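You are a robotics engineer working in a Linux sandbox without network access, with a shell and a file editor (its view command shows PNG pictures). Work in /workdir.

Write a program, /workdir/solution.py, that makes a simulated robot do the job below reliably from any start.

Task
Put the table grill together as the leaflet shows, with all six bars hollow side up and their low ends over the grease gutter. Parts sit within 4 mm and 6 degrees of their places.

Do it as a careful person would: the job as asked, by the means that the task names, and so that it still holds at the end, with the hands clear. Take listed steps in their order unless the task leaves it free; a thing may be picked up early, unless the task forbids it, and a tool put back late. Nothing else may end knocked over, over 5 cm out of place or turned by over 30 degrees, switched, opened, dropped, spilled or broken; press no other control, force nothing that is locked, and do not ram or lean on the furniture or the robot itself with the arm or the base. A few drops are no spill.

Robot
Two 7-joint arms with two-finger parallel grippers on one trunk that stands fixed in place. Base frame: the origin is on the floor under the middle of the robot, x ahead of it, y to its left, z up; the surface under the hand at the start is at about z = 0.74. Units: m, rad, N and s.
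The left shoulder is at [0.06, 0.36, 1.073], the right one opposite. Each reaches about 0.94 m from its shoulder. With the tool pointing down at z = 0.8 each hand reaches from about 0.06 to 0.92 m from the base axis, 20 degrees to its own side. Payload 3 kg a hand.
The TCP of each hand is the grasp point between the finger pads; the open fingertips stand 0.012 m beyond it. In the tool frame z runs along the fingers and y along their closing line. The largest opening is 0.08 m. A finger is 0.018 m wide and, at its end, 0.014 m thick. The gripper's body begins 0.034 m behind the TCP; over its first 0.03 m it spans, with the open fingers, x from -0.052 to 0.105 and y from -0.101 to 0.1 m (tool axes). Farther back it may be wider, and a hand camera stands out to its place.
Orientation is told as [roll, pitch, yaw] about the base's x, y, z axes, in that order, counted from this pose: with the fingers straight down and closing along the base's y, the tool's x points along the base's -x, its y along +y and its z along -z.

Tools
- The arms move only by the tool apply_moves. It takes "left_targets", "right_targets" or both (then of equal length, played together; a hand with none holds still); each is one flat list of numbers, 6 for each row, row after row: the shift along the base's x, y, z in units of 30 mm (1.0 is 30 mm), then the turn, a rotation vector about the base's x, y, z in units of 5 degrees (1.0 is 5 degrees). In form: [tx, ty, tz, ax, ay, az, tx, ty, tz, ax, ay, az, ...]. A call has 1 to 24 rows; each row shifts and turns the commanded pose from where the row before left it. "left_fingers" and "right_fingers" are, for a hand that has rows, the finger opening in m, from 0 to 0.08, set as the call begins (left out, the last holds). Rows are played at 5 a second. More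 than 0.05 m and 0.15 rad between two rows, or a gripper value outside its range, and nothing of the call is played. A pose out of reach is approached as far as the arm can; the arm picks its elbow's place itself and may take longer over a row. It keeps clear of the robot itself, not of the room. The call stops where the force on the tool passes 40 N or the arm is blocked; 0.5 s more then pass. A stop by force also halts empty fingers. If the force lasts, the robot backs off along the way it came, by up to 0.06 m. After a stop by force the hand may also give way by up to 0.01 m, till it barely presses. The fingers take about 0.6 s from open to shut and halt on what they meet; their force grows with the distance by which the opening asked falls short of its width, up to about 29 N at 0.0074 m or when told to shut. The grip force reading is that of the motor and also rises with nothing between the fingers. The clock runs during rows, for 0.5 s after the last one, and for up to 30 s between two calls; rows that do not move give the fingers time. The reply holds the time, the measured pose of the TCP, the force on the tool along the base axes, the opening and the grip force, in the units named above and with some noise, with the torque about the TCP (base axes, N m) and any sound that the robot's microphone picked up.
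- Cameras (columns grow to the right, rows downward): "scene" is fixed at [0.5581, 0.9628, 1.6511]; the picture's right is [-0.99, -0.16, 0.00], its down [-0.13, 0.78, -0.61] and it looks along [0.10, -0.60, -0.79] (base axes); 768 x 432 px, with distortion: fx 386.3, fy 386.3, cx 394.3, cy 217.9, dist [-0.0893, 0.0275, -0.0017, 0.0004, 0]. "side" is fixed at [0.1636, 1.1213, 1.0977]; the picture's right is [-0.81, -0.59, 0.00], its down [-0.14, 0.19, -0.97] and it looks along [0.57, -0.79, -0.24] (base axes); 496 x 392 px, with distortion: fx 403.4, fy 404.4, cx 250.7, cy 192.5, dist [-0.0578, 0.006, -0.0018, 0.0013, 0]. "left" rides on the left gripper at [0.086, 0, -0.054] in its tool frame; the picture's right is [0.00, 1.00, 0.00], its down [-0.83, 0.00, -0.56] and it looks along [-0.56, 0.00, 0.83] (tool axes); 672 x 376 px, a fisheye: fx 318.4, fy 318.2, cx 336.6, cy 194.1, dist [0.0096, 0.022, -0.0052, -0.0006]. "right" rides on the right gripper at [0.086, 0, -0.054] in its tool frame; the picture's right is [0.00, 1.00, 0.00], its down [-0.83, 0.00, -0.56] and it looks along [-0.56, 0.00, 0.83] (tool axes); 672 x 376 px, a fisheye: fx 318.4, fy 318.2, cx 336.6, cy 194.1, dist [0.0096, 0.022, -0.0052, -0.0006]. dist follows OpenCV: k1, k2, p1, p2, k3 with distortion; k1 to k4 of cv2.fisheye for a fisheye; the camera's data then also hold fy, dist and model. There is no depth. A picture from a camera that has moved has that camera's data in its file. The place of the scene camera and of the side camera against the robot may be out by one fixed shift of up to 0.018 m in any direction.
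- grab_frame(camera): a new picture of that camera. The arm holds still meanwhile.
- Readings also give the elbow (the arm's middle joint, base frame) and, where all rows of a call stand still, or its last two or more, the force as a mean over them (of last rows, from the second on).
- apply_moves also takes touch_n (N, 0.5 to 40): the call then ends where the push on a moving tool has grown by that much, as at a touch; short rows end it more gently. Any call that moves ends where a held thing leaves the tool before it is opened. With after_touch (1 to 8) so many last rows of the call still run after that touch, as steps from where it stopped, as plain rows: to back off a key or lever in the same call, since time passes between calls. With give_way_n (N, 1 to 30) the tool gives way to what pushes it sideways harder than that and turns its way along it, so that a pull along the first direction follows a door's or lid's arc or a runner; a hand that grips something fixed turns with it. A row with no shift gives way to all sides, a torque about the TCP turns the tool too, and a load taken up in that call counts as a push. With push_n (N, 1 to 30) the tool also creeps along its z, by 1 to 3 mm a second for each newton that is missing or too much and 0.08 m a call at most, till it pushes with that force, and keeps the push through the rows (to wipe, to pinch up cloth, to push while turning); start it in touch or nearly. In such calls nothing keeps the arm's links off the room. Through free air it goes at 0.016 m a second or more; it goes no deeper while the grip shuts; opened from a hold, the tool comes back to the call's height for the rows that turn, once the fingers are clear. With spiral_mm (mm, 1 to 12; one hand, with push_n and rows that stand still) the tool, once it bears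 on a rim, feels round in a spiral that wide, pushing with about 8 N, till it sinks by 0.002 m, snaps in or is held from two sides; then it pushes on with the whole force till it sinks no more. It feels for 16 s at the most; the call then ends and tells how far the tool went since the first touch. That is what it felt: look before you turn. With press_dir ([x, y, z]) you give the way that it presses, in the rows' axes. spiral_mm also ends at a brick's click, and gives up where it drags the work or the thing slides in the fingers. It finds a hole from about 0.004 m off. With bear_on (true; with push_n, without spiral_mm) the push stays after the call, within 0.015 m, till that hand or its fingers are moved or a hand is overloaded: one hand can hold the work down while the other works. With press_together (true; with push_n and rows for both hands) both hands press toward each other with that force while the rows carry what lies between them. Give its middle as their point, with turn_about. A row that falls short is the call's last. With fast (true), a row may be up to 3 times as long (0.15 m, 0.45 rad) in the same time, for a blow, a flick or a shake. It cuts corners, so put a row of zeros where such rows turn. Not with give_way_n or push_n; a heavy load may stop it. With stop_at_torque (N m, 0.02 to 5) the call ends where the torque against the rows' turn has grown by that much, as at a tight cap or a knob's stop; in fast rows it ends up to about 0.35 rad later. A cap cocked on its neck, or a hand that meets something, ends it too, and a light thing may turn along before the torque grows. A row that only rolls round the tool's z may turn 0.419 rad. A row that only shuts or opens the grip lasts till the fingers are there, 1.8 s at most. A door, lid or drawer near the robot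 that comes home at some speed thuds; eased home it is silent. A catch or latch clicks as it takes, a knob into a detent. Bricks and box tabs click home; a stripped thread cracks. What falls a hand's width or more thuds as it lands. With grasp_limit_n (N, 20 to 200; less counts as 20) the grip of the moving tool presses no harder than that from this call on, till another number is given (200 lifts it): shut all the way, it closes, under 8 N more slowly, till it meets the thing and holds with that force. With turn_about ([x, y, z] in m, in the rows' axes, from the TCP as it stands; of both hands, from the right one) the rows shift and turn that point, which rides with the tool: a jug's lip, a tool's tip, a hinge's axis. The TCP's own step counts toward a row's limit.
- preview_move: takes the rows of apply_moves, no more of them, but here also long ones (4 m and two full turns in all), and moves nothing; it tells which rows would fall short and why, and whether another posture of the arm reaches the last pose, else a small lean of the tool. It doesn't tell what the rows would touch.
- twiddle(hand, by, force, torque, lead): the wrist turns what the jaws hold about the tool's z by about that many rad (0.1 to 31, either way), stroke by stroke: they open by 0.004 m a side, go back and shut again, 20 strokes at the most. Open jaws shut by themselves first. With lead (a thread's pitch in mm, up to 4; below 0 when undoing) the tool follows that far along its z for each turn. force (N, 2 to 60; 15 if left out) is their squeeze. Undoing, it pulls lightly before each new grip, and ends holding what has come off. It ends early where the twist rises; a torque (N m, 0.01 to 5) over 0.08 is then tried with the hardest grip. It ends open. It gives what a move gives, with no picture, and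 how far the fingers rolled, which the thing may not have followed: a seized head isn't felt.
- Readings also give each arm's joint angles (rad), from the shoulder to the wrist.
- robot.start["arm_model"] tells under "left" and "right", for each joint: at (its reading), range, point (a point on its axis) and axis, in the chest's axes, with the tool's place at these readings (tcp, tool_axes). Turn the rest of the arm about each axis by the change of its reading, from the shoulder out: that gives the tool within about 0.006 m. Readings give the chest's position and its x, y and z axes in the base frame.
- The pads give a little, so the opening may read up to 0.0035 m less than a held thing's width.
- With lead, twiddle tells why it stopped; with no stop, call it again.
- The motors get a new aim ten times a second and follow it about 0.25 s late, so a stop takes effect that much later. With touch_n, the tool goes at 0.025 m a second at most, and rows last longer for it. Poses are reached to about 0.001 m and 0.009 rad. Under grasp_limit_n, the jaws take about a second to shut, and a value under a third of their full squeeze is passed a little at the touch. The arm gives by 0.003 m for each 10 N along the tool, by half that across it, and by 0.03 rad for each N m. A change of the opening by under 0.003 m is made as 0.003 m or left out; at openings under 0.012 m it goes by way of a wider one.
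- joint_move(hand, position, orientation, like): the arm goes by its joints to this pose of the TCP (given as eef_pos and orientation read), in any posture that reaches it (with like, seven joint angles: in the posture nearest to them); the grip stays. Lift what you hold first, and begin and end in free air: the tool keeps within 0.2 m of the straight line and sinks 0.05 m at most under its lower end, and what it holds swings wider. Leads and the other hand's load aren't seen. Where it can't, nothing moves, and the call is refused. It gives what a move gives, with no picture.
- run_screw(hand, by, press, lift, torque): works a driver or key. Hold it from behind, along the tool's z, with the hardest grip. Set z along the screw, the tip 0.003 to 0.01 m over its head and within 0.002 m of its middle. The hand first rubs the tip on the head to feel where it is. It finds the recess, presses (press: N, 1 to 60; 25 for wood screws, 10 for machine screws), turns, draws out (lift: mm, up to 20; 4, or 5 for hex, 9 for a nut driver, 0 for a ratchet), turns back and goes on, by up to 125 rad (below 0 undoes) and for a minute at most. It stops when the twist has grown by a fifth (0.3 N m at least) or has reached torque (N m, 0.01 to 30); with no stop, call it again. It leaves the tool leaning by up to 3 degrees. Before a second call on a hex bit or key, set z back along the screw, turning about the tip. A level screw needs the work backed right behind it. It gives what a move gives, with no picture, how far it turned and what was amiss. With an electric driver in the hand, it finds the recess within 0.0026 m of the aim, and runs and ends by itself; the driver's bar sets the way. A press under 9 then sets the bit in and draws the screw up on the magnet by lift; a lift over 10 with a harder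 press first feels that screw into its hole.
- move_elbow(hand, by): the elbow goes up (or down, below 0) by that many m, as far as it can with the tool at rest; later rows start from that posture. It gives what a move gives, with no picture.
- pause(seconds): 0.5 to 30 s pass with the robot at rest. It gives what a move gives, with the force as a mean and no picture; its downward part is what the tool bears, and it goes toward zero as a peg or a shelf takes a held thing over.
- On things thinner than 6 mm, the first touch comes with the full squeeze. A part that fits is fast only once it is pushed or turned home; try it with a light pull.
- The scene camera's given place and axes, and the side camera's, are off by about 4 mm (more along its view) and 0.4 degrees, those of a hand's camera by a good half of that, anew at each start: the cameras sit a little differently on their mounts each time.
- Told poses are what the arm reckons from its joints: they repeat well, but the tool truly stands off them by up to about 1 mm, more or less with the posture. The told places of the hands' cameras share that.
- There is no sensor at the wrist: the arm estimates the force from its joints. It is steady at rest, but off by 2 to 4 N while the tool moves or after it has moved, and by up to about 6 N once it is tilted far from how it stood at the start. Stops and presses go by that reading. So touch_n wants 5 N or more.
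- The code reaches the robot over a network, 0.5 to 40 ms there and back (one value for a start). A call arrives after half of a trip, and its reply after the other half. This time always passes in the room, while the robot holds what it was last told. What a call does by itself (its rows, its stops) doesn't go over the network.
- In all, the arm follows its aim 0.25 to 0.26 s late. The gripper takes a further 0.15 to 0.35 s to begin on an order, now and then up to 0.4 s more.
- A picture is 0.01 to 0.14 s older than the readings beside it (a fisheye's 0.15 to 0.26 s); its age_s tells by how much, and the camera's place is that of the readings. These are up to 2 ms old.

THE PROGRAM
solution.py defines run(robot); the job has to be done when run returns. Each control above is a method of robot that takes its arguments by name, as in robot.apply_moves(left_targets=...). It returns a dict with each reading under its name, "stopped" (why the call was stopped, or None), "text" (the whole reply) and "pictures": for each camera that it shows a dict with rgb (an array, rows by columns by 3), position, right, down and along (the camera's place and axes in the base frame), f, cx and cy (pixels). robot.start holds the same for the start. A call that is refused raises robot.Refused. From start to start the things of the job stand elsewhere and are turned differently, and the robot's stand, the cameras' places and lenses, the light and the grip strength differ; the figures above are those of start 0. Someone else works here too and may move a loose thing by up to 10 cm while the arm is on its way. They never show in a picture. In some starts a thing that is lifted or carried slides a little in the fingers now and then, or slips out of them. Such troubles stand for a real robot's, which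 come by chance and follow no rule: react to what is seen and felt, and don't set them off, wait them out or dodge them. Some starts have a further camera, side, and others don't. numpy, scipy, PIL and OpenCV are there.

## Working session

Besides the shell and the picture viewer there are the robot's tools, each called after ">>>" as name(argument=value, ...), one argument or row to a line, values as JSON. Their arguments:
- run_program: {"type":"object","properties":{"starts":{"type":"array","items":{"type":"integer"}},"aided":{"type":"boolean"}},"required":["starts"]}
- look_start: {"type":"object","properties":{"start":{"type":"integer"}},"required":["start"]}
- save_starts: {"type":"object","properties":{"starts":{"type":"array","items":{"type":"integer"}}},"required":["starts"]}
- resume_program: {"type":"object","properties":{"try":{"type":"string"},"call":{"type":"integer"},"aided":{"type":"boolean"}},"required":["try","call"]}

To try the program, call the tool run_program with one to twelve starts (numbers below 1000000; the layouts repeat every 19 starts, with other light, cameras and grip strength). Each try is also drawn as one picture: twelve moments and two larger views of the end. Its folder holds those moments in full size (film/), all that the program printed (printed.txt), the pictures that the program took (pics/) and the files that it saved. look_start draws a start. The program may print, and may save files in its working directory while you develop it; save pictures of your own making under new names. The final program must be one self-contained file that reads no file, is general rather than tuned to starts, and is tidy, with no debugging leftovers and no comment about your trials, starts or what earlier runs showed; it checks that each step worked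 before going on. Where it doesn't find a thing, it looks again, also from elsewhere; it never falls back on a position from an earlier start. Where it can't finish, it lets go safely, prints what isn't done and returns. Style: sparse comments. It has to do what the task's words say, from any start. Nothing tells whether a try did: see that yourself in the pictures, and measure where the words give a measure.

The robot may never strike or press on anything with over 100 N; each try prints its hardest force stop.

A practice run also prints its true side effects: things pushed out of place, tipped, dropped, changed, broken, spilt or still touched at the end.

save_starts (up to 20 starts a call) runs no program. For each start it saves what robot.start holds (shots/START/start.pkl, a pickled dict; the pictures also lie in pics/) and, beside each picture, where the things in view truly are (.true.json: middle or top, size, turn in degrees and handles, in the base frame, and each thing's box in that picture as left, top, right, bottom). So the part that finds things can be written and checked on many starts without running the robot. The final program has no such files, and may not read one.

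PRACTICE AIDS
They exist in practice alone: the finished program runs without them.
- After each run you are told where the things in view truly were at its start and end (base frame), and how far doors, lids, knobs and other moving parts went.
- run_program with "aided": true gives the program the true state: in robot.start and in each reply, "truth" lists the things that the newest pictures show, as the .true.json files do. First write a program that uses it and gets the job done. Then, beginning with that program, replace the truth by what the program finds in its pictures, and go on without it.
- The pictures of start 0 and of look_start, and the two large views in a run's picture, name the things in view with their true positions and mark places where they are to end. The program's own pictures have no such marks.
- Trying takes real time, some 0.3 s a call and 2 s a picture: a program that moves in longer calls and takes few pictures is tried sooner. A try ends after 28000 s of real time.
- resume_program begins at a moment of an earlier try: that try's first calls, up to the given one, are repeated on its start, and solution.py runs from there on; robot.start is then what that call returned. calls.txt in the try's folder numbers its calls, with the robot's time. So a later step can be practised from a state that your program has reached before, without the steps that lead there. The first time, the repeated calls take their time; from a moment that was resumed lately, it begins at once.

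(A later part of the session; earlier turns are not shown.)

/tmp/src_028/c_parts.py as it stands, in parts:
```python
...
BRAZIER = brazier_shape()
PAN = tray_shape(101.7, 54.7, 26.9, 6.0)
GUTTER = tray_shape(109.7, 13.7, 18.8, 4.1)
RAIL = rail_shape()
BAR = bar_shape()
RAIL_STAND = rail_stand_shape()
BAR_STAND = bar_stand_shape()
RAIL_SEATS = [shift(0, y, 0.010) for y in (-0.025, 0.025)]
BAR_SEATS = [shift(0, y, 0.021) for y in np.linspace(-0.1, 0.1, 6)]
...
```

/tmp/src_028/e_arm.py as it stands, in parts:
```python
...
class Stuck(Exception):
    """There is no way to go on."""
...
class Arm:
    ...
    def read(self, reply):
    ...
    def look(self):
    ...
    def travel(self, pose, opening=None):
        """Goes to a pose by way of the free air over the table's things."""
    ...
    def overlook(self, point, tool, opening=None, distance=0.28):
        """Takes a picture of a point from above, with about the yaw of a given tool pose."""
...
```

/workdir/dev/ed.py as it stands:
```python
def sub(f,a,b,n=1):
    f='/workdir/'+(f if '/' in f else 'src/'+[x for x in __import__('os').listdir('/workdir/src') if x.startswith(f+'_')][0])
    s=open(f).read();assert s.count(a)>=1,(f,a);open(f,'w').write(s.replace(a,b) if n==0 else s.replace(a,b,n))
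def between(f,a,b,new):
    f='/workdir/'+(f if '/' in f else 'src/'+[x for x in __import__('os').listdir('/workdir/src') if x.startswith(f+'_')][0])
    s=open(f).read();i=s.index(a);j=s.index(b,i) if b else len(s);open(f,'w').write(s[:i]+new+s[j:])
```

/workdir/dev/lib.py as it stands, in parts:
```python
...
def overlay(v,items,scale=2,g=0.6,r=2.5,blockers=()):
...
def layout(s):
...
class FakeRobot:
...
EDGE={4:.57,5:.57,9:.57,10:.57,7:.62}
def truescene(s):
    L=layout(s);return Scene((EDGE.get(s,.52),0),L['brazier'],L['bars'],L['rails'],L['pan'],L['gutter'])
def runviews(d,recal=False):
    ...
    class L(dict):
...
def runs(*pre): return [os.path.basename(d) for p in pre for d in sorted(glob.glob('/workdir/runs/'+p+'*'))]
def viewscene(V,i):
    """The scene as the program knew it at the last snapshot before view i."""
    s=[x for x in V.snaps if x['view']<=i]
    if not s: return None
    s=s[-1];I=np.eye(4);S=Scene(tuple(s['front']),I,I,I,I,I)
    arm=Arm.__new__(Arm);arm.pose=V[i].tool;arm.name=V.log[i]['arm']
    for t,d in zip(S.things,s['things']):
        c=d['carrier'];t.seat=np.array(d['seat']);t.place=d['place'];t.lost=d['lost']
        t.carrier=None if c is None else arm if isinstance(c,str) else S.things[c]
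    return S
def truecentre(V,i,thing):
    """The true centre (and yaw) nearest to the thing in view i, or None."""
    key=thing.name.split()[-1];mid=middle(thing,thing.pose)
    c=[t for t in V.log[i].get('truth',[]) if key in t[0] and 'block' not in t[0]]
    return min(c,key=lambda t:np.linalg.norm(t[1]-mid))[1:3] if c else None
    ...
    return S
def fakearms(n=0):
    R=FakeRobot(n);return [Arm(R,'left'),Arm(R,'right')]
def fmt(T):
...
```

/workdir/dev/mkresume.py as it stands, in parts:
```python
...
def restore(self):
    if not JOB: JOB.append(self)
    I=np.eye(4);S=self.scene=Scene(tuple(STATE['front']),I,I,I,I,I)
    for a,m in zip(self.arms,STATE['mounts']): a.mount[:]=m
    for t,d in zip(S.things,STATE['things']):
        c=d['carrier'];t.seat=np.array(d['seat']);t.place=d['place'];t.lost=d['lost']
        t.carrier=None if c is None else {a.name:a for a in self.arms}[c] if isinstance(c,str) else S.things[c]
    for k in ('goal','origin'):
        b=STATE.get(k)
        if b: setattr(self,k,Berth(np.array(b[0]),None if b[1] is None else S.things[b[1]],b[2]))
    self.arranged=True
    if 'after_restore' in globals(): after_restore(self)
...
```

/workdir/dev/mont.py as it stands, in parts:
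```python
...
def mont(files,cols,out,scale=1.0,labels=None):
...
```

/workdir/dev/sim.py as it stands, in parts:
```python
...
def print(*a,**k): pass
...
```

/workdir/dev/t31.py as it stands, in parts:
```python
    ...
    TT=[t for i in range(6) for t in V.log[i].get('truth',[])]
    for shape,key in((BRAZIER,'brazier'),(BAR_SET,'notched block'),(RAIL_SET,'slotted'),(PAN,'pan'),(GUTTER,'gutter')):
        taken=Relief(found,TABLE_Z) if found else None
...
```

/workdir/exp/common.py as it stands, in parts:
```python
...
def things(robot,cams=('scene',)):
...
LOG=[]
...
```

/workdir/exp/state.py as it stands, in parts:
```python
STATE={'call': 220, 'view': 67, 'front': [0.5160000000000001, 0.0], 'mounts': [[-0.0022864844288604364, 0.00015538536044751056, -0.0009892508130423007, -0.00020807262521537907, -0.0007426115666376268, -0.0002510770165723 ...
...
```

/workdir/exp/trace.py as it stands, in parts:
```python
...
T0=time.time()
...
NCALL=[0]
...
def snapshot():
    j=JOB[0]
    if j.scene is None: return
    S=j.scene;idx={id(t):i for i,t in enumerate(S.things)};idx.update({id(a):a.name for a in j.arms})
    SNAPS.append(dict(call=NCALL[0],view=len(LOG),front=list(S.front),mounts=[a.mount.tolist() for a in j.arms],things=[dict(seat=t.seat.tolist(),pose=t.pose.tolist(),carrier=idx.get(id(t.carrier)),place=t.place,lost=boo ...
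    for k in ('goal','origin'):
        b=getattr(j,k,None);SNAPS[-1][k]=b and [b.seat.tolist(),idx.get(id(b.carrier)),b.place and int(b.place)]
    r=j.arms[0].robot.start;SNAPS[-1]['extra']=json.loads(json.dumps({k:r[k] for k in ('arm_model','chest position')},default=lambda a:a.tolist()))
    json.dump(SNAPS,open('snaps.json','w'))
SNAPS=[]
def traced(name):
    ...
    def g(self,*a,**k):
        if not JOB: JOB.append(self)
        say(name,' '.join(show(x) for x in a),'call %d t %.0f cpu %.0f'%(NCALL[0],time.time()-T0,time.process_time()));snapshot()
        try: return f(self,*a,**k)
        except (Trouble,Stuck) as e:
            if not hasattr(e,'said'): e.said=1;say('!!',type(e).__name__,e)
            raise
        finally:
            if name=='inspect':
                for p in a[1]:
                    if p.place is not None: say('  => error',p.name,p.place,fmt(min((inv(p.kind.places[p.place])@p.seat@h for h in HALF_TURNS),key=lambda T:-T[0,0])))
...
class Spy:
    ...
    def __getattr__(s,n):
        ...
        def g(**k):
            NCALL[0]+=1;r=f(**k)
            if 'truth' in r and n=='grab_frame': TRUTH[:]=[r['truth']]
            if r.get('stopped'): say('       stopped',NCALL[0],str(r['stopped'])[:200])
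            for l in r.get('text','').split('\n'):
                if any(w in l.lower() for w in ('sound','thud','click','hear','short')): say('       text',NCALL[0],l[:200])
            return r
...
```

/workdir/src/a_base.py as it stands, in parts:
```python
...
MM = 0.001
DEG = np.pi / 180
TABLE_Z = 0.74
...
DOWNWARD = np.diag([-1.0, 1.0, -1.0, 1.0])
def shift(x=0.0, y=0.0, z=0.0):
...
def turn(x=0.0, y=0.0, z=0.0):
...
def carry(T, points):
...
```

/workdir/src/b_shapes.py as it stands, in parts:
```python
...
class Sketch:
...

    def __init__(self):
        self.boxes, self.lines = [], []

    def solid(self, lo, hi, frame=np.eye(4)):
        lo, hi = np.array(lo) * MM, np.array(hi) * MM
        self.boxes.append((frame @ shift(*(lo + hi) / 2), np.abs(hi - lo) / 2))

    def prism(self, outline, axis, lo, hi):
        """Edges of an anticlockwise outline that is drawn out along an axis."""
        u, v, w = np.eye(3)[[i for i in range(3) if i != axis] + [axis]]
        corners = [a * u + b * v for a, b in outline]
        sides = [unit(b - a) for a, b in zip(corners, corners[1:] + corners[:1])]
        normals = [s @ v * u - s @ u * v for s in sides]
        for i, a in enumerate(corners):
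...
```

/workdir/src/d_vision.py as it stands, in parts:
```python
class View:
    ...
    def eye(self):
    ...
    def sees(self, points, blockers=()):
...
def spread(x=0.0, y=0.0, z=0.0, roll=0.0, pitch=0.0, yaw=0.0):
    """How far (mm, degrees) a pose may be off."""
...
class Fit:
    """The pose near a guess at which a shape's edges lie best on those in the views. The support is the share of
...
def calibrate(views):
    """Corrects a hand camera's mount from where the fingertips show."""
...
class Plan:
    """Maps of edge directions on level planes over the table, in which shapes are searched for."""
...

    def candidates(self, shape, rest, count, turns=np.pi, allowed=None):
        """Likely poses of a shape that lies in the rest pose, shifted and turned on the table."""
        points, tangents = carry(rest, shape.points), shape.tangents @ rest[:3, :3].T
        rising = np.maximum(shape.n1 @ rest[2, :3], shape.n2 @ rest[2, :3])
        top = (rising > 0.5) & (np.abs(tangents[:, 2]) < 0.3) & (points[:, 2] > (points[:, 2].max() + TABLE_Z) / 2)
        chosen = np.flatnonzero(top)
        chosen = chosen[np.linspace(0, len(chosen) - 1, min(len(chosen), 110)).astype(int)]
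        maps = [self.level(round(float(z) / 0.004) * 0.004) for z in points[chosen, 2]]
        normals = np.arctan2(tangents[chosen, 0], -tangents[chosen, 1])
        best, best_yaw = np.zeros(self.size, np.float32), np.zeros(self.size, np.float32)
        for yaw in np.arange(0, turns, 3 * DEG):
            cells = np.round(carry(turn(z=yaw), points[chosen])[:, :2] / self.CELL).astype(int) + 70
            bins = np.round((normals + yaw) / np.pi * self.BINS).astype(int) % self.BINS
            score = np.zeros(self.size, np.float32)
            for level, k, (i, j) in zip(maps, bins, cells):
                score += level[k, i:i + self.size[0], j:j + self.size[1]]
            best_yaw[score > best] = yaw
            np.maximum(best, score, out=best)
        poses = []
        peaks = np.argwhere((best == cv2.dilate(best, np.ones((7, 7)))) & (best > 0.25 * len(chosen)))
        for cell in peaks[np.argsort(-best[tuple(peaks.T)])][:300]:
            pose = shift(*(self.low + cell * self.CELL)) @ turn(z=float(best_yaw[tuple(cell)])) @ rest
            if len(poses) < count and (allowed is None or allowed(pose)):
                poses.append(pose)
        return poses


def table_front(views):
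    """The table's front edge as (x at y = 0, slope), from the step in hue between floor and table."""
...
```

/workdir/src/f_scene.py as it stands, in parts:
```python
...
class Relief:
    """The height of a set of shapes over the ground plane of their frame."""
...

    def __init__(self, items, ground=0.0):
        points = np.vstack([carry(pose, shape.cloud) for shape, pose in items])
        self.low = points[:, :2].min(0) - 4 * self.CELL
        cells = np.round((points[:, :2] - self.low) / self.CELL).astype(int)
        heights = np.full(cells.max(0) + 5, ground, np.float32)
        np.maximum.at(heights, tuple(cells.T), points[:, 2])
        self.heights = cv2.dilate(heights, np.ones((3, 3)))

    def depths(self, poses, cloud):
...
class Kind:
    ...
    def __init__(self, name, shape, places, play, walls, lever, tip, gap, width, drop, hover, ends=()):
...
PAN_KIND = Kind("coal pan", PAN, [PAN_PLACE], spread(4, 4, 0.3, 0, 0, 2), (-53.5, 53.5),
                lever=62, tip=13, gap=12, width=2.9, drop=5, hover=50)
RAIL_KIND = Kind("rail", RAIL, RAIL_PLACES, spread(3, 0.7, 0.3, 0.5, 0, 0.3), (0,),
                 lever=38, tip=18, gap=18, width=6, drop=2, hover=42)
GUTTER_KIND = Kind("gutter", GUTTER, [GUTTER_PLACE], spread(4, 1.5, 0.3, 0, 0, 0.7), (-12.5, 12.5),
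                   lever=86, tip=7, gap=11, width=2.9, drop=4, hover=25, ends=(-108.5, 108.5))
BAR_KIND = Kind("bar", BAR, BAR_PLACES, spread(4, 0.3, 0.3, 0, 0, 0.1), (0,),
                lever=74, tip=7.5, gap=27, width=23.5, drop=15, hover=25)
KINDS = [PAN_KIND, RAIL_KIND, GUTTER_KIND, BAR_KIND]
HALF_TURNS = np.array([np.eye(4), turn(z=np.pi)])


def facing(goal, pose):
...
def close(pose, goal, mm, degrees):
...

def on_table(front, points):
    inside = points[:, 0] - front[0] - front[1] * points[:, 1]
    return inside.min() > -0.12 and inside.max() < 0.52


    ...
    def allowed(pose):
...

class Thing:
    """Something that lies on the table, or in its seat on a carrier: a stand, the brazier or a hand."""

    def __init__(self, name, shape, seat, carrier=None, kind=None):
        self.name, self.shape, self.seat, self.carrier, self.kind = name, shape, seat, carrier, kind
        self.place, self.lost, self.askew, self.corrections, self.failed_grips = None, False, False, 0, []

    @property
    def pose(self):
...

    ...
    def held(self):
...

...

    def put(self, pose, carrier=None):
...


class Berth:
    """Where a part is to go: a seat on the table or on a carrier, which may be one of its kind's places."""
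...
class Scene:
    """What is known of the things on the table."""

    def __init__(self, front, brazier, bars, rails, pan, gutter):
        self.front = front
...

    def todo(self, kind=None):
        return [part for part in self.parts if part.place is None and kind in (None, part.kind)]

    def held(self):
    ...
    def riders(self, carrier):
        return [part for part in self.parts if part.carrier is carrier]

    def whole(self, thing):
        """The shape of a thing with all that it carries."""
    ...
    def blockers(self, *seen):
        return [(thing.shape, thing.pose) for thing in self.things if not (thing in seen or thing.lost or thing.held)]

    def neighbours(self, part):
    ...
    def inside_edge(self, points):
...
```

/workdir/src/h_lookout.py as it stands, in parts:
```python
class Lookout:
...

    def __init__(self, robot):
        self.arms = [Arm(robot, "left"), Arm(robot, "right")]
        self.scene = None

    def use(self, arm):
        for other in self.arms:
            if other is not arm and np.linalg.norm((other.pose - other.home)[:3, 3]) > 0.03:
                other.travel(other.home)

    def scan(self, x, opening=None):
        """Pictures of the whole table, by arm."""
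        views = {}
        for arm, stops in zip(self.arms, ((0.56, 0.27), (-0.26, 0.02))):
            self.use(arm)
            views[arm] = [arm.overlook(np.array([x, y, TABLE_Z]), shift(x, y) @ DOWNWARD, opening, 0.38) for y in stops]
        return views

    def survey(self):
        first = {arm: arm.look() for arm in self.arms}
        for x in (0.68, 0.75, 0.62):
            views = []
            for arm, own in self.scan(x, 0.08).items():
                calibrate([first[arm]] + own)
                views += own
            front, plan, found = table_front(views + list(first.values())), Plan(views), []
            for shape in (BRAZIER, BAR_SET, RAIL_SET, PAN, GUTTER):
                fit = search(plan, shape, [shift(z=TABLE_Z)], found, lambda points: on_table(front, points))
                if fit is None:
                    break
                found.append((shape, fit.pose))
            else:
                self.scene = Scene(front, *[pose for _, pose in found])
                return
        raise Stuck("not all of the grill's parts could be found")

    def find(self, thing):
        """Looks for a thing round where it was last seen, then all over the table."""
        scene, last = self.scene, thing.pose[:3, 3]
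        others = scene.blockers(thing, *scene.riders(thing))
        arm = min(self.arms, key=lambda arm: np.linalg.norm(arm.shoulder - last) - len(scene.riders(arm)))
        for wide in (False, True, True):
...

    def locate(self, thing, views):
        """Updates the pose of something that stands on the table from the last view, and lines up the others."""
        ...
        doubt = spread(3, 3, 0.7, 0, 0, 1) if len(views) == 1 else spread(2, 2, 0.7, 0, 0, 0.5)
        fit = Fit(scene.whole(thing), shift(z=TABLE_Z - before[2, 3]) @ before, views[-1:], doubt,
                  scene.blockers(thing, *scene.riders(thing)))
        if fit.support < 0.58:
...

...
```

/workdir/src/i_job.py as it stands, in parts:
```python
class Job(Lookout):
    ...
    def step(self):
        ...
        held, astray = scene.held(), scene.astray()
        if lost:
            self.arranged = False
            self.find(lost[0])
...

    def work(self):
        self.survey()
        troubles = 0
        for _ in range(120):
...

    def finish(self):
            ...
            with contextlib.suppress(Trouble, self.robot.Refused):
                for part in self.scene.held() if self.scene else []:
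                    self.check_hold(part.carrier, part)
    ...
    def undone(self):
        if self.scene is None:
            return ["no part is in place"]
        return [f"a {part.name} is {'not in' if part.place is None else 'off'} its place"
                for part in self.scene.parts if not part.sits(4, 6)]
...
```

View /workdir/dev/m1.png

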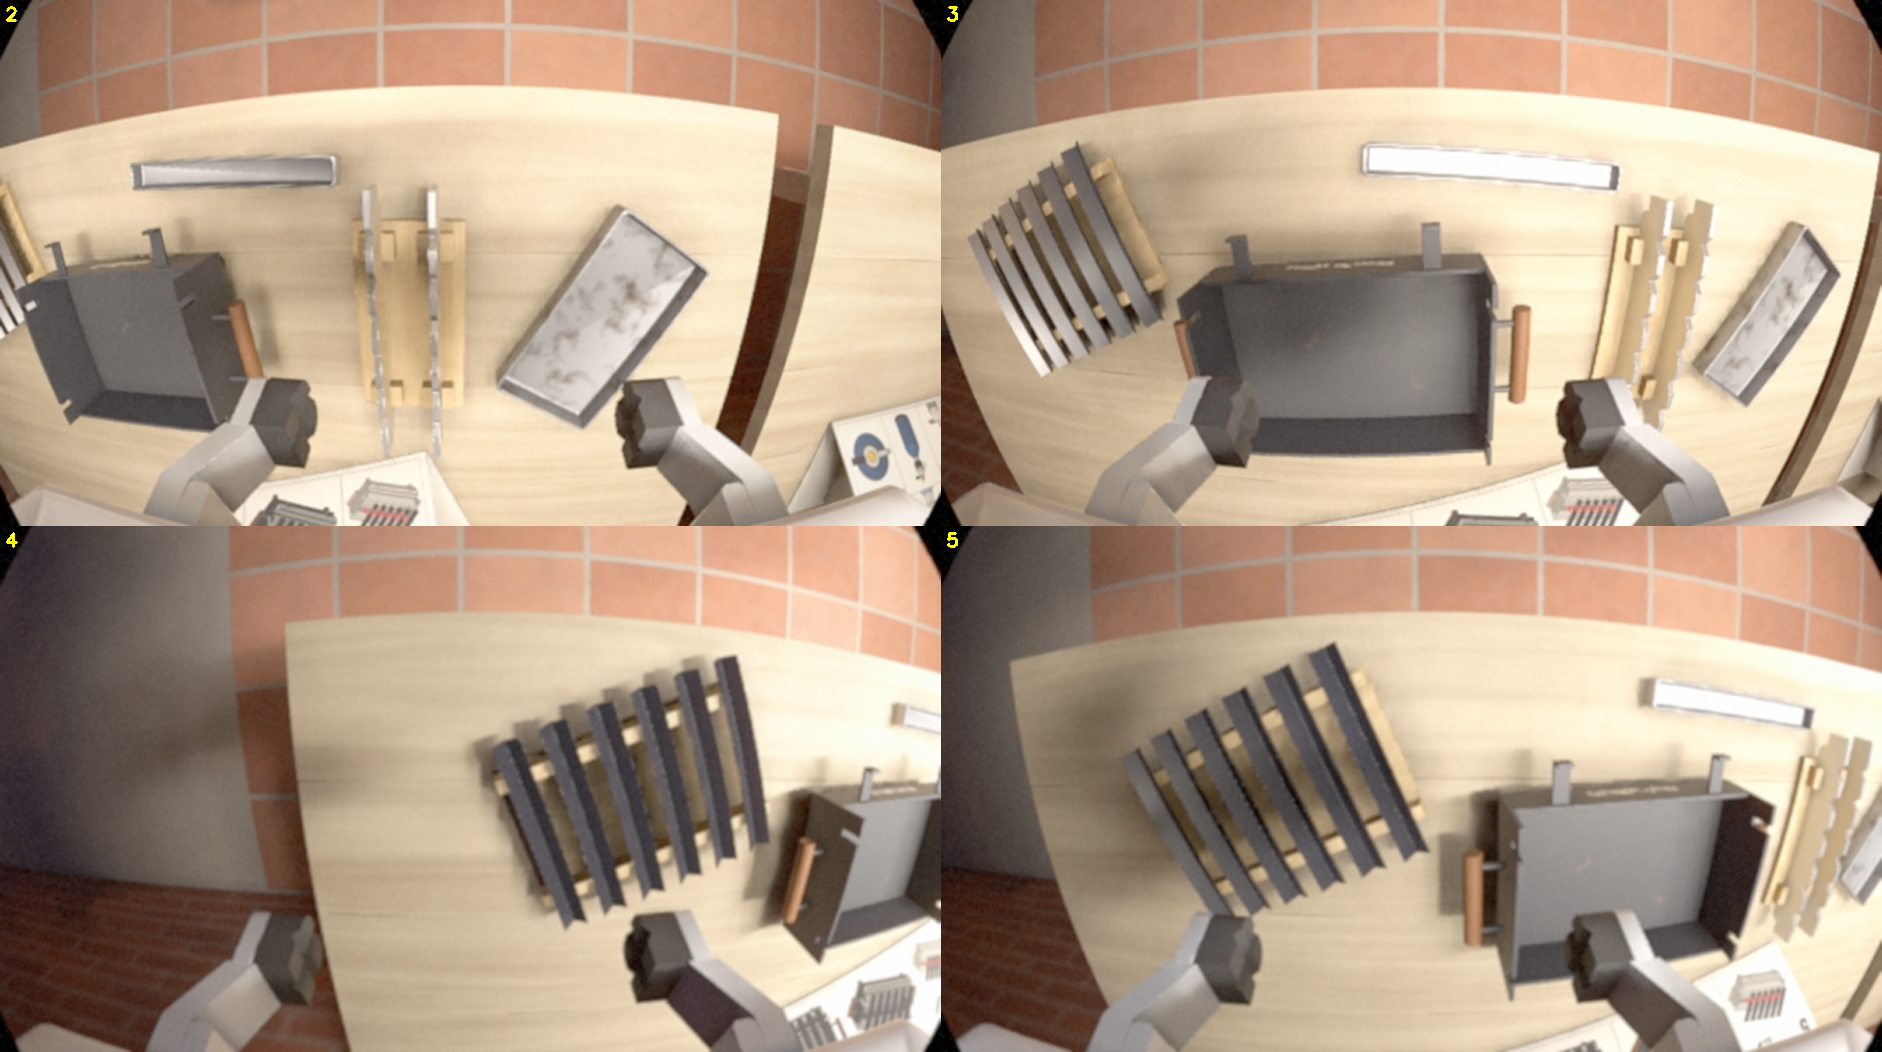

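```bash
cd /workdir/dev && export OMP_NUM_THREADS=1 && grep -n -E "^(pick|find|drag|!!|survey|arrange)|fit gutter" ../runs/028_start118/trace.txt | cut -c1-150 | sed -n 1,60p; cat > t32.py <<'E'
from lib import *
import collections
S=collections.defaultdict(list)
for d in runs('027','028','023'):
    seen=set()
    for l in open('/workdir/runs/'+d+'/trace.txt'):
        m=re.match(r'\s+fit (\S+\+|\S+ stand\+) v \[(\d+)\] .* sup (\S+) n (\d+)',l)
        if m and int(m[2])>9: S[m[1]].append(float(m[3]))
for k,v in S.items(): print(k,len(v),np.percentile(v,[0,2,5,25,50]).round(2))
E
python3 t32.py
```

```text
1:survey  call 0 t 0 cpu 1
45:     fit gutter v [6, 7, 8, 9] d [-1.  -0.4  0.6] [ 0.  -0.   0.2] sup 0.66 n 612 err [0.2 0.1 0.3 0.  0.  0.1]
46:     fit gutter v [6, 7, 8, 9] d [ 3.1  1.6 -0. ] [-0.  -0.   0.1] sup 0.70 n 204 err [0.5 0.5 0.5 0.  0.  0.2]
47:     fit gutter v [6, 7, 8, 9] d [ 4.   3.2 -0. ] [-0.  -0.  -0.8] sup 0.37 n 379 err [0.3 0.6 0.4 0.  0.  0.3]
48:     fit gutter v [6, 7, 8, 9] d [-3.4 -1.4 -0.2] [ 0.  0. -0.] sup 0.64 n 251 err [0.7 0.5 0.5 0.  0.  0.2]
49:     fit gutter v [6, 7, 8, 9] d [-3.4  1.5 -0.1] [-0. -0. -0.] sup 0.65 n 220 err [0.9 0.5 0.5 0.  0.  0.2]
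50:arrange  call 22 t 136 cpu 26
51:drag left [  0. -81.  57.] [  0. 180.   0.] [675.8 216.3 740.5] [ -0.   -0.  -86.5] call 22 t 144 cpu 28
61:arrange  call 35 t 178 cpu 28
62:pick left coal pan [-21.9 -53.5  25.8] [  -0. -170.   -0.] berth(brazier 0 [ 0.  0. 24.] [0. 0. 0.]) call 35 t 179 cpu 30
90:pick left rail [-0.  0. 30.] [  0. 180.   0.] berth(brazier 1 [  0. -60.  62.] [0. 0. 0.]) call 56 t 221 cpu 31
119:pick left rail [-0.  0. 30.] [  0. 180.   0.] berth(brazier 0 [ 0. 60. 70.] [0. 0. 0.]) call 77 t 271 cpu 32
150:pick left gutter [38.1 12.5 19.8] [-179.3    0.    15.7] berth(brazier 0 [  0.  -99.5  58. ] [  0.   0. 180.]) call 98 t 323 cpu 33
152:     fit gutter+ v [31] d [-2.9 -0.7  0.2] [-0.   0.  -0.4] sup 0.33 n 193 err [0.9 0.3 0.6 0.  0.  0.3]
153:!! Trouble the gutter is no longer where it was
154:find gutter call 100 t 327 cpu 34
155:     fit gutter+ v [32, 33] d [-3.1  1.4 -0.2] [ 0.  0. -0.] sup 0.37 n 390 err [0.3 0.2 0.4 0.  0.  0.1]
156:     fit gutter+ v [32, 33] d [-4.  -3.5  0.1] [ 0.  0. -3.] sup 0.33 n 379 err [0.3 0.2 0.4 0.  0.  0.1]
157:     fit gutter+ v [32, 33] d [-0.8 -3.6 -0.1] [ 0.  0. -3.] sup 0.28 n 371 err [0.4 0.1 0.5 0.  0.  0.1]
158:     fit gutter+ v [32, 33] d [ 0.9 -1.5 -0.2] [-0. -0.  0.] sup 0.38 n 390 err [0.3 0.2 0.5 0.  0.  0.1]
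159:     fit gutter+ v [32, 33] d [-6.7  1.5 -0.2] [ 0.  -0.   0.1] sup 0.37 n 394 err [0.3 0.1 0.5 0.  0.  0.1]
161:     fit gutter+ v [34, 35, 36, 37] d [-0.4  0.7  0.1] [ 0.  -0.  -1.3] sup 0.68 n 473 err [0.2 0.1 0.3 0.  0.  0.1]
162:     fit gutter+ v [34, 35, 36, 37] d [-2.2 -1.8 -0.2] [0. 0. 0.] sup 0.72 n 222 err [0.4 0.5 0.5 0.  0.  0.2]
163:     fit gutter+ v [34, 35, 36, 37] d [-1.  -0.9 -0. ] [-0.  -0.   0.2] sup 0.68 n 206 err [0.4 0.5 0.5 0.  0.  0.3]
164:     fit gutter+ v [34, 35, 36, 37] d [ 2.2  1.7 -0.2] [-0.  -0.  -0.1] sup 0.63 n 265 err [0.7 0.5 0.5 0.  0.  0.2]
165:     fit gutter+ v [34, 35, 36, 37] d [-1.5  1.7 -0.2] [-0. -0. -0.] sup 0.60 n 296 err [0.5 0.5 0.4 0.  0.  0.2]
166:arrange  call 113 t 351 cpu 36
167:pick left gutter [-38.1 -12.5  19.8] [  0. 170.   0.] berth(brazier 0 [  0.  -99.5  58. ] [0. 0. 0.]) call 113 t 352 cpu 37
169:     fit gutter+ v [38] d [-8.6  2.4 -0.1] [-0.  -0.  -0.3] sup 0.34 n 193 err [0.2 0.3 0.7 0.  0.  0.2]
170:!! Trouble the gutter is no longer where it was
171:find gutter call 116 t 358 cpu 37
172:     fit gutter+ v [39, 40] d [-2.  -3.2  0.1] [ 0.   0.  -2.9] sup 0.38 n 379 err [0.3 0.2 0.4 0.  0.  0.2]
173:     fit gutter+ v [39, 40] d [-4.3 -2.4 -0. ] [ 0.   0.  -3.3] sup 0.37 n 376 err [0.4 0.2 0.5 0.  0.  0.1]
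174:     fit gutter+ v [39, 40] d [-2.3 -0.2  0. ] [-0.   0.   2.1] sup 0.25 n 362 err [0.8 0.2 0.4 0.  0.  0.2]
175:     fit gutter+ v [39, 40] d [ 5.   2.2 -0. ] [-0.  0.  0.] sup 0.29 n 394 err [0.3 0.2 0.5 0.  0.  0.1]
176:     fit gutter+ v [39, 40] d [-0.3 -2.5 -0. ] [ 0.   0.  -0.2] sup 0.28 n 390 err [0.3 0.2 0.5 0.  0.  0.1]
177:     fit gutter+ v [41, 42, 43, 44] d [ 0.7 -0.7 -0.3] [-0.  -0.  -1.3] sup 0.66 n 476 err [0.2 0.1 0.3 0.  0.  0.1]
178:     fit gutter+ v [41, 42, 43, 44] d [-1.6 -1.  -0.1] [0. 0. 0.] sup 0.73 n 222 err [0.4 0.5 0.5 0.  0.  0.2]
179:     fit gutter+ v [41, 42, 43, 44] d [-0.4 -0.9 -0.2] [ 0.  0. -0.] sup 0.63 n 262 err [0.7 0.5 0.5 0.  0.  0.2]
180:     fit gutter+ v [41, 42, 43, 44] d [-0.4  1.1 -0. ] [-0.  -0.   0.1] sup 0.62 n 206 err [0.5 0.5 0.5 0.  0.  0.3]
181:     fit gutter+ v [41, 42, 43, 44] d [-4.2  0.9 -0.2] [-0. -0. -0.] sup 0.59 n 296 err [0.5 0.5 0.5 0.  0.  0.2]
182:arrange  call 129 t 379 cpu 39
183:pick left gutter [-38.1 -12.5  19.8] [  0. 170.   0.] berth(brazier 0 [  0.  -99.5  58. ] [0. 0. 0.]) call 129 t 381 cpu 40
185:     fit gutter+ v [45] d [-8.5  0.9 -0. ] [-0.  -0.  -0.4] sup 0.35 n 193 err [0.2 0.3 0.6 0.  0.  0.2]
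186:!! Trouble the gutter is no longer where it was
187:find gutter call 132 t 387 cpu 40
189:     fit gutter+ v [46, 47] d [-2.  -4.4  0.1] [ 0.  -0.  -2.8] sup 0.39 n 379 err [0.3 0.2 0.4 0.  0.  0.2]
190:     fit gutter+ v [46, 47] d [2.1 1.4 0. ] [-0.  -0.  -2.8] sup 0.40 n 371 err [0.4 0.2 0.4 0.  0.  0.2]
191:     fit gutter+ v [46, 47] d [ 1.4 -4.6  0.1] [ 0.  -0.  -2.9] sup 0.38 n 379 err [0.5 0.2 0.4 0.  0.  0.2]
192:     fit gutter+ v [46, 47] d [-1.   0.1 -0.2] [-0.   0.   0.2] sup 0.40 n 390 err [0.2 0.2 0.4 0.  0.  0.1]
193:     fit gutter+ v [46, 47] d [ 3.7 -0.4  0.1] [ 0.   0.  -0.1] sup 0.38 n 394 err [0.3 0.1 0.5 0.  0.  0.1]
195:     fit gutter+ v [48, 49, 50, 51] d [ 0.6 -1.1  0. ] [-0.   0.  -1.3] sup 0.65 n 473 err [0.2 0.1 0.3 0.  0.  0.1]
196:     fit gutter+ v [48, 49, 50, 51] d [-2.  -1.9 -0.2] [ 0.   0.  -0.1] sup 0.70 n 229 err [0.4 0.5 0.5 0.  0.  0.2]
197:     fit gutter+ v [48, 49, 50, 51] d [ 4.1 -0.9 -0. ] [-0. -0. -0.] sup 0.63 n 207 err [0.5 0.5 0.5 0.  0.  0.3]
198:     fit gutter+ v [48, 49, 50, 51] d [-1.3 -1.9 -0.2] [ 0.   0.  -0.2] sup 0.61 n 266 err [0.7 0.5 0.5 0.  0.  0.2]
199:     fit gutter+ v [48, 49, 50, 51] d [ 4.1  1.9 -0.3] [-0.  -0.  -0.2] sup 0.63 n 271 err [0.7 0.5 0.5 0.  0.  0.2]
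200:arrange  call 145 t 409 cpu 43
201:pick left gutter [-38.1 -12.5  19.8] [  0. 170.   0.] berth(brazier 0 [  0.  -99.5  58. ] [0. 0. 0.]) call 145 t 410 cpu 44
203:     fit gutter+ v [52] d [-8.9  0.9  0. ] [-0.  -0.  -0.4] sup 0.36 n 193 err [0.2 0.3 0.6 0.  0.  0.2]
204:!! Trouble the gutter is no longer where it was
pan+ 21 [0.76 0.79 0.83 0.91 0.93]
brazier+ 604 [0.8  0.84 0.85 0.9  0.92]
rail stand+ 58 [0.72 0.75 0.82 0.91 0.93]
gutter+ 39 [0.33 0.34 0.35 0.88 0.94]
bar stand+ 162 [0.87 0.9  0.92 0.95 0.97]
rail+ 2 [0.71 0.71 0.71 0.71 0.71]
```

```bash
cd /workdir/dev && cat > e1.py <<'E'
from ed import *
between('f','def on_table','class Thing','''def either_way(shape, guess, views, doubt, blockers):
    return max((Fit(shape, guess @ half, views, doubt, blockers) for half in HALF_TURNS), key=lambda fit: fit.merit)


''')
sub('f','''    def __init__(self, name, shape, seat, carrier=None, kind=None):
        self.name, self.shape, self.seat, self.carrier, self.kind = name, shape, seat, carrier, kind
        self.place, self.lost, self.askew, self.corrections, self.failed_grips = None, False, False, 0, []
''','''    def __init__(self, name, shape, kind=None, seat=None, carrier=None):
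        self.name, self.shape, self.kind, self.seat, self.carrier = name, shape, kind, seat, carrier
        self.place, self.lost, self.askew, self.corrections, self.failed_grips = None, seat is None, False, 0, []
''')
between('f','    def __init__(self, front, brazier','    def todo','''    def __init__(self):
        self.front = None
        self.brazier = Thing("brazier", BRAZIER)
        self.stands = [Thing("bar stand", BAR_STAND), Thing("rail stand", RAIL_STAND)]
        self.parts = [Thing("coal pan", PAN, PAN_KIND)]
        self.parts += [Thing("rail", RAIL, RAIL_KIND, seat, self.stands[1]) for seat in RAIL_SEATS]
        self.parts += [Thing("gutter", GUTTER, GUTTER_KIND)]
        self.parts += [Thing("bar", BAR, BAR_KIND, seat, self.stands[0]) for seat in BAR_SEATS]
        self.things = [self.brazier] + self.stands + self.parts
        self.berths = {kind: [Berth(part.seat, part.carrier) for part in self.todo(kind) if part.carrier]
                       + [Berth(seat, self.brazier, i) for i, seat in enumerate(kind.places)] for kind in KINDS}

''')
sub('f','if part.carrier is carrier]','if part.carrier is carrier and not part.lost]')
sub('f','''        return [(thing.shape, thing.pose) for thing in self.things if not (thing in seen or thing.lost or thing.held)]
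''','''        """Shapes and poses of what is known to stand round the things that are looked at."""
        return [(thing.shape, thing.pose) for thing in self.things if not thing.held
                and not any(other and (other.lost or other in seen) for other in (thing, thing.carrier))]
''')
s=open('/workdir/src/f_scene.py').read().rstrip('\n')+'''

    def search(self, thing, plan):
        """Where the pictures seem to show a lost thing, the best guess first."""
        shape, others = self.whole(thing), self.blockers(thing)
        taken = others and Relief(others, TABLE_Z)

        def free(pose):
            points = carry(pose, shape.points)
            inside = self.inside_edge(points[:, None])
            return -0.12 < inside.min() and inside.max() < 0.52 and not (
                taken and np.mean(taken.depths(pose, shape.points) > 0.006) > 0.15)

        berths = [Berth(pose) for pose in plan.candidates(shape, shift(z=TABLE_Z), 10, free)]
        berths += [berth for berth in self.berths.get(thing.kind, [])
                   if not any(other is shape or close(pose, berth.pose, 15, 180) for other, pose in others)]
        found = []
        for berth in berths:
            points = carry(berth.pose, shape.points[::5])
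            view = max(plan.views, key=lambda view: view.sees(points).mean() - np.linalg.norm(view.eye - points[0]))
            fit = either_way(shape, berth.pose, [view], ROUGHLY, others)
            if fit.support > 0.45 and fit.count > 30:
                found.append((fit.merit, berth if berth.carrier else Berth(fit.pose)))
        return [berth for _, berth in sorted(found, key=lambda item: -item[0])]
'''
s=s.replace("if not any(other is shape or close(pose, berth.pose, 15, 180) for other, pose in others)]","if not any(other is thing.shape and close(pose, berth.pose, 15, 180) for other, pose in others)]")
s=s.replace("HALF_TURNS = np.array([np.eye(4), turn(z=np.pi)])\n","HALF_TURNS = np.array([np.eye(4), turn(z=np.pi)])\nROUGHLY = spread(4, 4, 0.7, 0, 0, 1.5)\n")
open('/workdir/src/f_scene.py','w').write(s)
sub('d','def candidates(self, shape, rest, count, turns=np.pi, allowed=None):','def candidates(self, shape, rest, count, allowed):')
sub('d','np.arange(0, turns, 3 * DEG)','np.arange(0, 2 * np.pi, 3 * DEG)')
sub('d','if len(poses) < count and (allowed is None or allowed(pose)):','if len(poses) < count and allowed(pose):')
between('h','    def __init__','    def locate','''    def __init__(self, robot):
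        self.arms = [Arm(robot, "left"), Arm(robot, "right")]
        self.scene, self.overview = Scene(), None

    def use(self, arm):
        for other in self.arms:
            if other is not arm and np.linalg.norm((other.pose - other.home)[:3, 3]) > 0.03:
                other.travel(other.home)

    def peer(self, x, ys, distance, arm=None):
        """Pictures of points on the table from above, by default with the arm that is handiest."""
        riders, middle = self.scene.riders, np.array([x, np.mean(ys), TABLE_Z])
        arm = arm or min(self.arms, key=lambda arm: np.linalg.norm(arm.shoulder - middle) - 0.2 * len(riders(arm)))
        self.use(arm)
        views = []
        for y in ys:
            views.append(arm.overlook(np.array([x, y, TABLE_Z]), DOWNWARD, None if riders(arm) else 0.08, distance))
            views[-1].load = [(part.shape, part.pose) for part in riders(arm)]
        return views

    def scan(self, x):
        return [view for arm, ys in zip(self.arms, ((0.56, 0.27), (-0.26, 0.02))) for view in self.peer(x, ys, 0.38, arm)]

    def survey(self):
        first = [arm.look() for arm in self.arms]
        views = self.scan(0.72)
        for arm in self.arms:
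            calibrate([view for view in first + views if view.mount is arm.mount])
        self.scene.front, self.overview = table_front(first + views), Plan(views)

    def plans(self, thing):
        """Ever more pictures to search for a thing in, beginning where it was last seen."""
        if thing.seat is None:
            yield self.overview
        else:
            last = thing.pose[:2, 3]
            yield Plan(self.peer(last[0], last[1] + np.array([-0.06, 0.06]), 0.36), last - 0.18, last + 0.18)
        for x in (0.76, 0.66, 0.82):
            self.overview = Plan(self.scan(x))
            yield self.overview

    def find(self, thing):
        scene = self.scene
        for plan in self.plans(thing):
            for berth in scene.search(thing, plan)[:3]:
                views = self.peer(berth.pose[0, 3], [berth.pose[1, 3]], 0.3)
                fit = either_way(scene.whole(thing), berth.pose, views, ROUGHLY, scene.blockers(thing))
                if fit.support > 0.65:
                    thing.put(fit.pose, berth.carrier)
                    thing.place, thing.lost = berth.place, False
                    return
        raise Stuck(f"the {thing.name} could not be found")

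''')
sub('h','''        fit = Fit(scene.whole(thing), shift(z=TABLE_Z - before[2, 3]) @ before, views[-1:], doubt,
                  scene.blockers(thing, *scene.riders(thing)))''','''        fit = Fit(scene.whole(thing), shift(z=TABLE_Z - before[2, 3]) @ before, views[-1:], doubt, scene.blockers(thing))''')
sub('i','''        if lost:
''','''        if self.overview is None:
            self.survey()
        elif lost:
''')
sub('i','''        self.survey()
        troubles = 0''','''        troubles = 0''')
sub('i','self.scene.held() if self.scene else []','self.scene.held()')
sub('i','''        if self.scene is None:
            return ["no part is in place"]
''','')
# dev tools
sub('dev/lib.py',"L=layout(s);return Scene((EDGE.get(s,.52),0),L['brazier'],L['bars'],L['rails'],L['pan'],L['gutter'])","L=layout(s);return mkscene((EDGE.get(s,.52),0),L['brazier'],L['bars'],L['rails'],L['pan'],L['gutter'])")
sub('dev/lib.py',"def truescene(s):",'''def mkscene(front,*poses):
    S=Scene();S.front=front
    for t,p in zip([t for t in S.things if t.lost],poses): t.seat=p;t.lost=False
    return S
def loadscene(s,arm):
    S=Scene();S.front=s['front'] and tuple(s['front']);T=list(S.things)
    if not s.get('v'): T[1],T[2]=T[2],T[1]
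    for t,d in zip(T,s['things']):
        c=d['carrier'];t.seat=d['seat'] and np.array(d['seat']);t.place=d['place'];t.lost=d['lost']
        t.carrier=None if c is None else arm(c) if isinstance(c,str) else T[c]
    return S
def truescene(s):''')
between('dev/lib.py',"    s=s[-1];I=np.eye(4)","def truecentre",'''    arm=Arm.__new__(Arm);arm.pose=V[i].tool;arm.name=V.log[i]['arm']
    return loadscene(s[-1],lambda c:arm)
''')
between('dev/lib.py',"    I=np.eye(4);S=Scene(tuple(s['front']),I,I,I,I,I)","def fakearms",'''    return loadscene(s,lambda c:{a.name:a for a in arms}[c])
''')
sub('exp/trace.py',"if j.scene is None: return","if j.scene.front is None: return")
sub('exp/trace.py',"dict(call=NCALL[0],view=len(LOG)","dict(v=1,call=NCALL[0],view=len(LOG)")
sub('exp/trace.py',"seat=t.seat.tolist(),pose=t.pose.tolist(),","seat=None if t.seat is None else t.seat.tolist(),")
sub('exp/trace.py',"'call %d t %.0f cpu %.0f'%(NCALL[0],time.time()-T0,time.process_time()))","'call %d t %.0f cpu %.0f'%(NCALL[0],time.time()-T0,time.process_time()),'q',*[np.round(q,1) for q in Q.values()])")
sub('exp/trace.py',"            if r.get('stopped'):","            Q.update({a:r[a+'_joint angles'] for a in ('left','right') if a+'_joint angles' in r})\n            if r.get('stopped'):")
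sub('exp/trace.py',"SNAPS=[]","SNAPS=[];Q={}")
between('dev/mkresume.py',"    I=np.eye(4);S=self.scene","    for k in ('goal'",'''    S=self.scene;S.front=tuple(STATE['front']);T=list(S.things);self.overview=True
    if not STATE.get('v'): T[1],T[2]=T[2],T[1]
    for a,m in zip(self.arms,STATE['mounts']): a.mount[:]=m
    for t,d in zip(T,STATE['things']):
        c=d['carrier'];t.seat=d['seat'] and np.array(d['seat']);t.place=d['place'];t.lost=d['lost']
        t.carrier=None if c is None else {a.name:a for a in self.arms}[c] if isinstance(c,str) else T[c]
''')
sub('dev/mkresume.py',"S.things[b[1]]","T[b[1]]")
E
python3 e1.py; cat > t33.py <<'E'
from lib import *
# survey: rank of the true candidate
for d in runs(*sys.argv[1:]):
    V=runviews(d);views=[V[i] for i in range(2,6)];S=Scene();S.front=table_front(views+[V[0],V[1]]);plan=Plan(views);out=[];t0=time.time()
    TT=[t for i in range(6) for t in V.log[i].get('truth',[])]
    if not TT: continue
    for t,key in zip([t for t in S.things if t.lost],('brazier','notched block','slotted','pan','gutter')):
        B=S.search(t,plan);c=np.array([t[1] for t in TT if key in t[0]][-1]);mid=[0,-0.018,0] if key=='brazier' else [0,0,0]
        E=[np.linalg.norm((carry(b.pose,mid)-c)[:2])/MM for b in B if not b.carrier]
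        r=[i for i,e in enumerate(E) if e<8]
        out.append('%s/%d'%(r[0] if r else '--',len(B)))
        if r: t.put([b for b in B if not b.carrier][r[0]].pose);t.lost=False
    print(d[-3:],'  '.join(out),'%.0fs'%(time.time()-t0),flush=True)
E
export OMP_NUM_THREADS=1; timeout 570 python3 t33.py 028 027 023 2>&1 | tail -30
```

```text
118 0/2  0/10  0/1  0/4  0/9 17s
119 0/2  0/9  0/1  0/4  0/10 17s
120 0/2  0/10  0/5  0/3  1/9 18s
121 0/2  0/10  0/3  0/3  0/6 18s
122 0/2  0/10  0/5  0/3  0/11 16s
123 0/1  0/10  0/6  0/4  0/8 16s
124 0/2  0/10  0/1  0/3  0/8 17s
125 0/1  0/10  0/4  0/3  0/7 17s
128 0/2  0/10  0/3  0/4  0/8 17s
129 0/1  0/10  0/6  0/5  0/10 17s
130 0/3  0/9  0/4  0/3  0/10 17s
131 0/3  0/10  0/3  0/6  2/9 17s
126 0/2  0/10  0/3  0/5  1/11 18s
127 0/2  0/10  0/3  0/2  0/6 16s
107 0/2  0/10  0/5  0/3  1/10 17s
108 0/2  0/8  0/4  0/2  0/5 17s
109 0/1  0/10  0/3  0/2  0/7 17s
110 0/2  0/10  0/7  0/6  0/10 17s
111 0/3  0/10  0/7  0/5  0/10 16s
112 0/3  0/10  0/3  0/3  1/7 16s
113 0/3  0/10  0/4  0/3  0/10 19s
114 0/3  0/10  0/1  0/2  0/8 16s
115 0/4  0/8  0/5  0/7  0/10 17s
116 0/3  0/10  0/3  0/1  0/8 17s
117 0/1  0/9  0/4  0/2  0/10 18s
```

```bash
cd /workdir/dev && cat > t34.py <<'E'
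from lib import *
ims=[]
for d in runs(*sys.argv[1:]):
    V=runviews(d);views=[V[i] for i in range(2,6)];S=Scene();S.front=table_front(views+[V[0],V[1]]);plan=Plan(views);out=[];t0=time.time()
    for t in [t for t in S.things if t.lost]:
        B=S.search(t,plan)
        if t.name=='gutter':
            for b in B[:3]:
                points = carry(b.pose, GUTTER.points[::5])
                v=max(plan.views, key=lambda view: view.sees(points).mean() - np.linalg.norm(view.eye - points[0]))
                f=Fit(GUTTER,b.pose,[v],ROUGHLY,S.blockers(t))
                print(d[-3:],fmt(b.pose),'%.2f %.2f %d'%(f.support,f.merit,f.count))
                ims.append(overlay(v,[(GUTTER,f.pose)],1))
        t.put(B[0].pose);t.lost=False
mont(ims,3,'m1.png')
E
export OMP_NUM_THREADS=1; python3 t34.py 028_start120 028_start131 027_start126 023_start107; grep -h -A12 leaflet ../shots/0/pics/*scene*.true.json | tr -d ' \n' | cut -c1-400
```

```text
120 [936.7 187.3 739.4] [-0.  0. 91.] 0.21 0.35 20
120 [620.5 166.8 739.9] [ -0.  -0. 102.] 0.69 1.37 204
120 [696.4 837.  740.1] [-0. -0. -0.] 0.56 1.35 200
131 [939.5 159.6 739.9] [-0. -0. 90.] 0.84 1.53 84
131 [695.1 722.9 740.1] [ -0.    0.  179.9] 0.60 1.22 200
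131 [580.3 117.3 739.9] [ -0.   -0.  -84.8] 0.82 1.70 204
126 [963.7 245.3 739.7] [ -0.   -0.  -90.5] 0.92 1.37 83
126 [575.1 -96.8 740.2] [  0.   0. -85.] 0.70 1.69 200
126 [620.5 905.1 740.1] [-0.   0.  -0.2] 0.67 1.15 200
107 [965.2 246.8 739.6] [ -0.   -0.  -89.6] 0.87 1.14 79
107 [574.8 -95.6 739.6] [  0.    0.  -84.6] 0.73 1.68 200
107 [696.8 871.5 739.9] [-0.  0. -0.] 0.53 1.23 200
```

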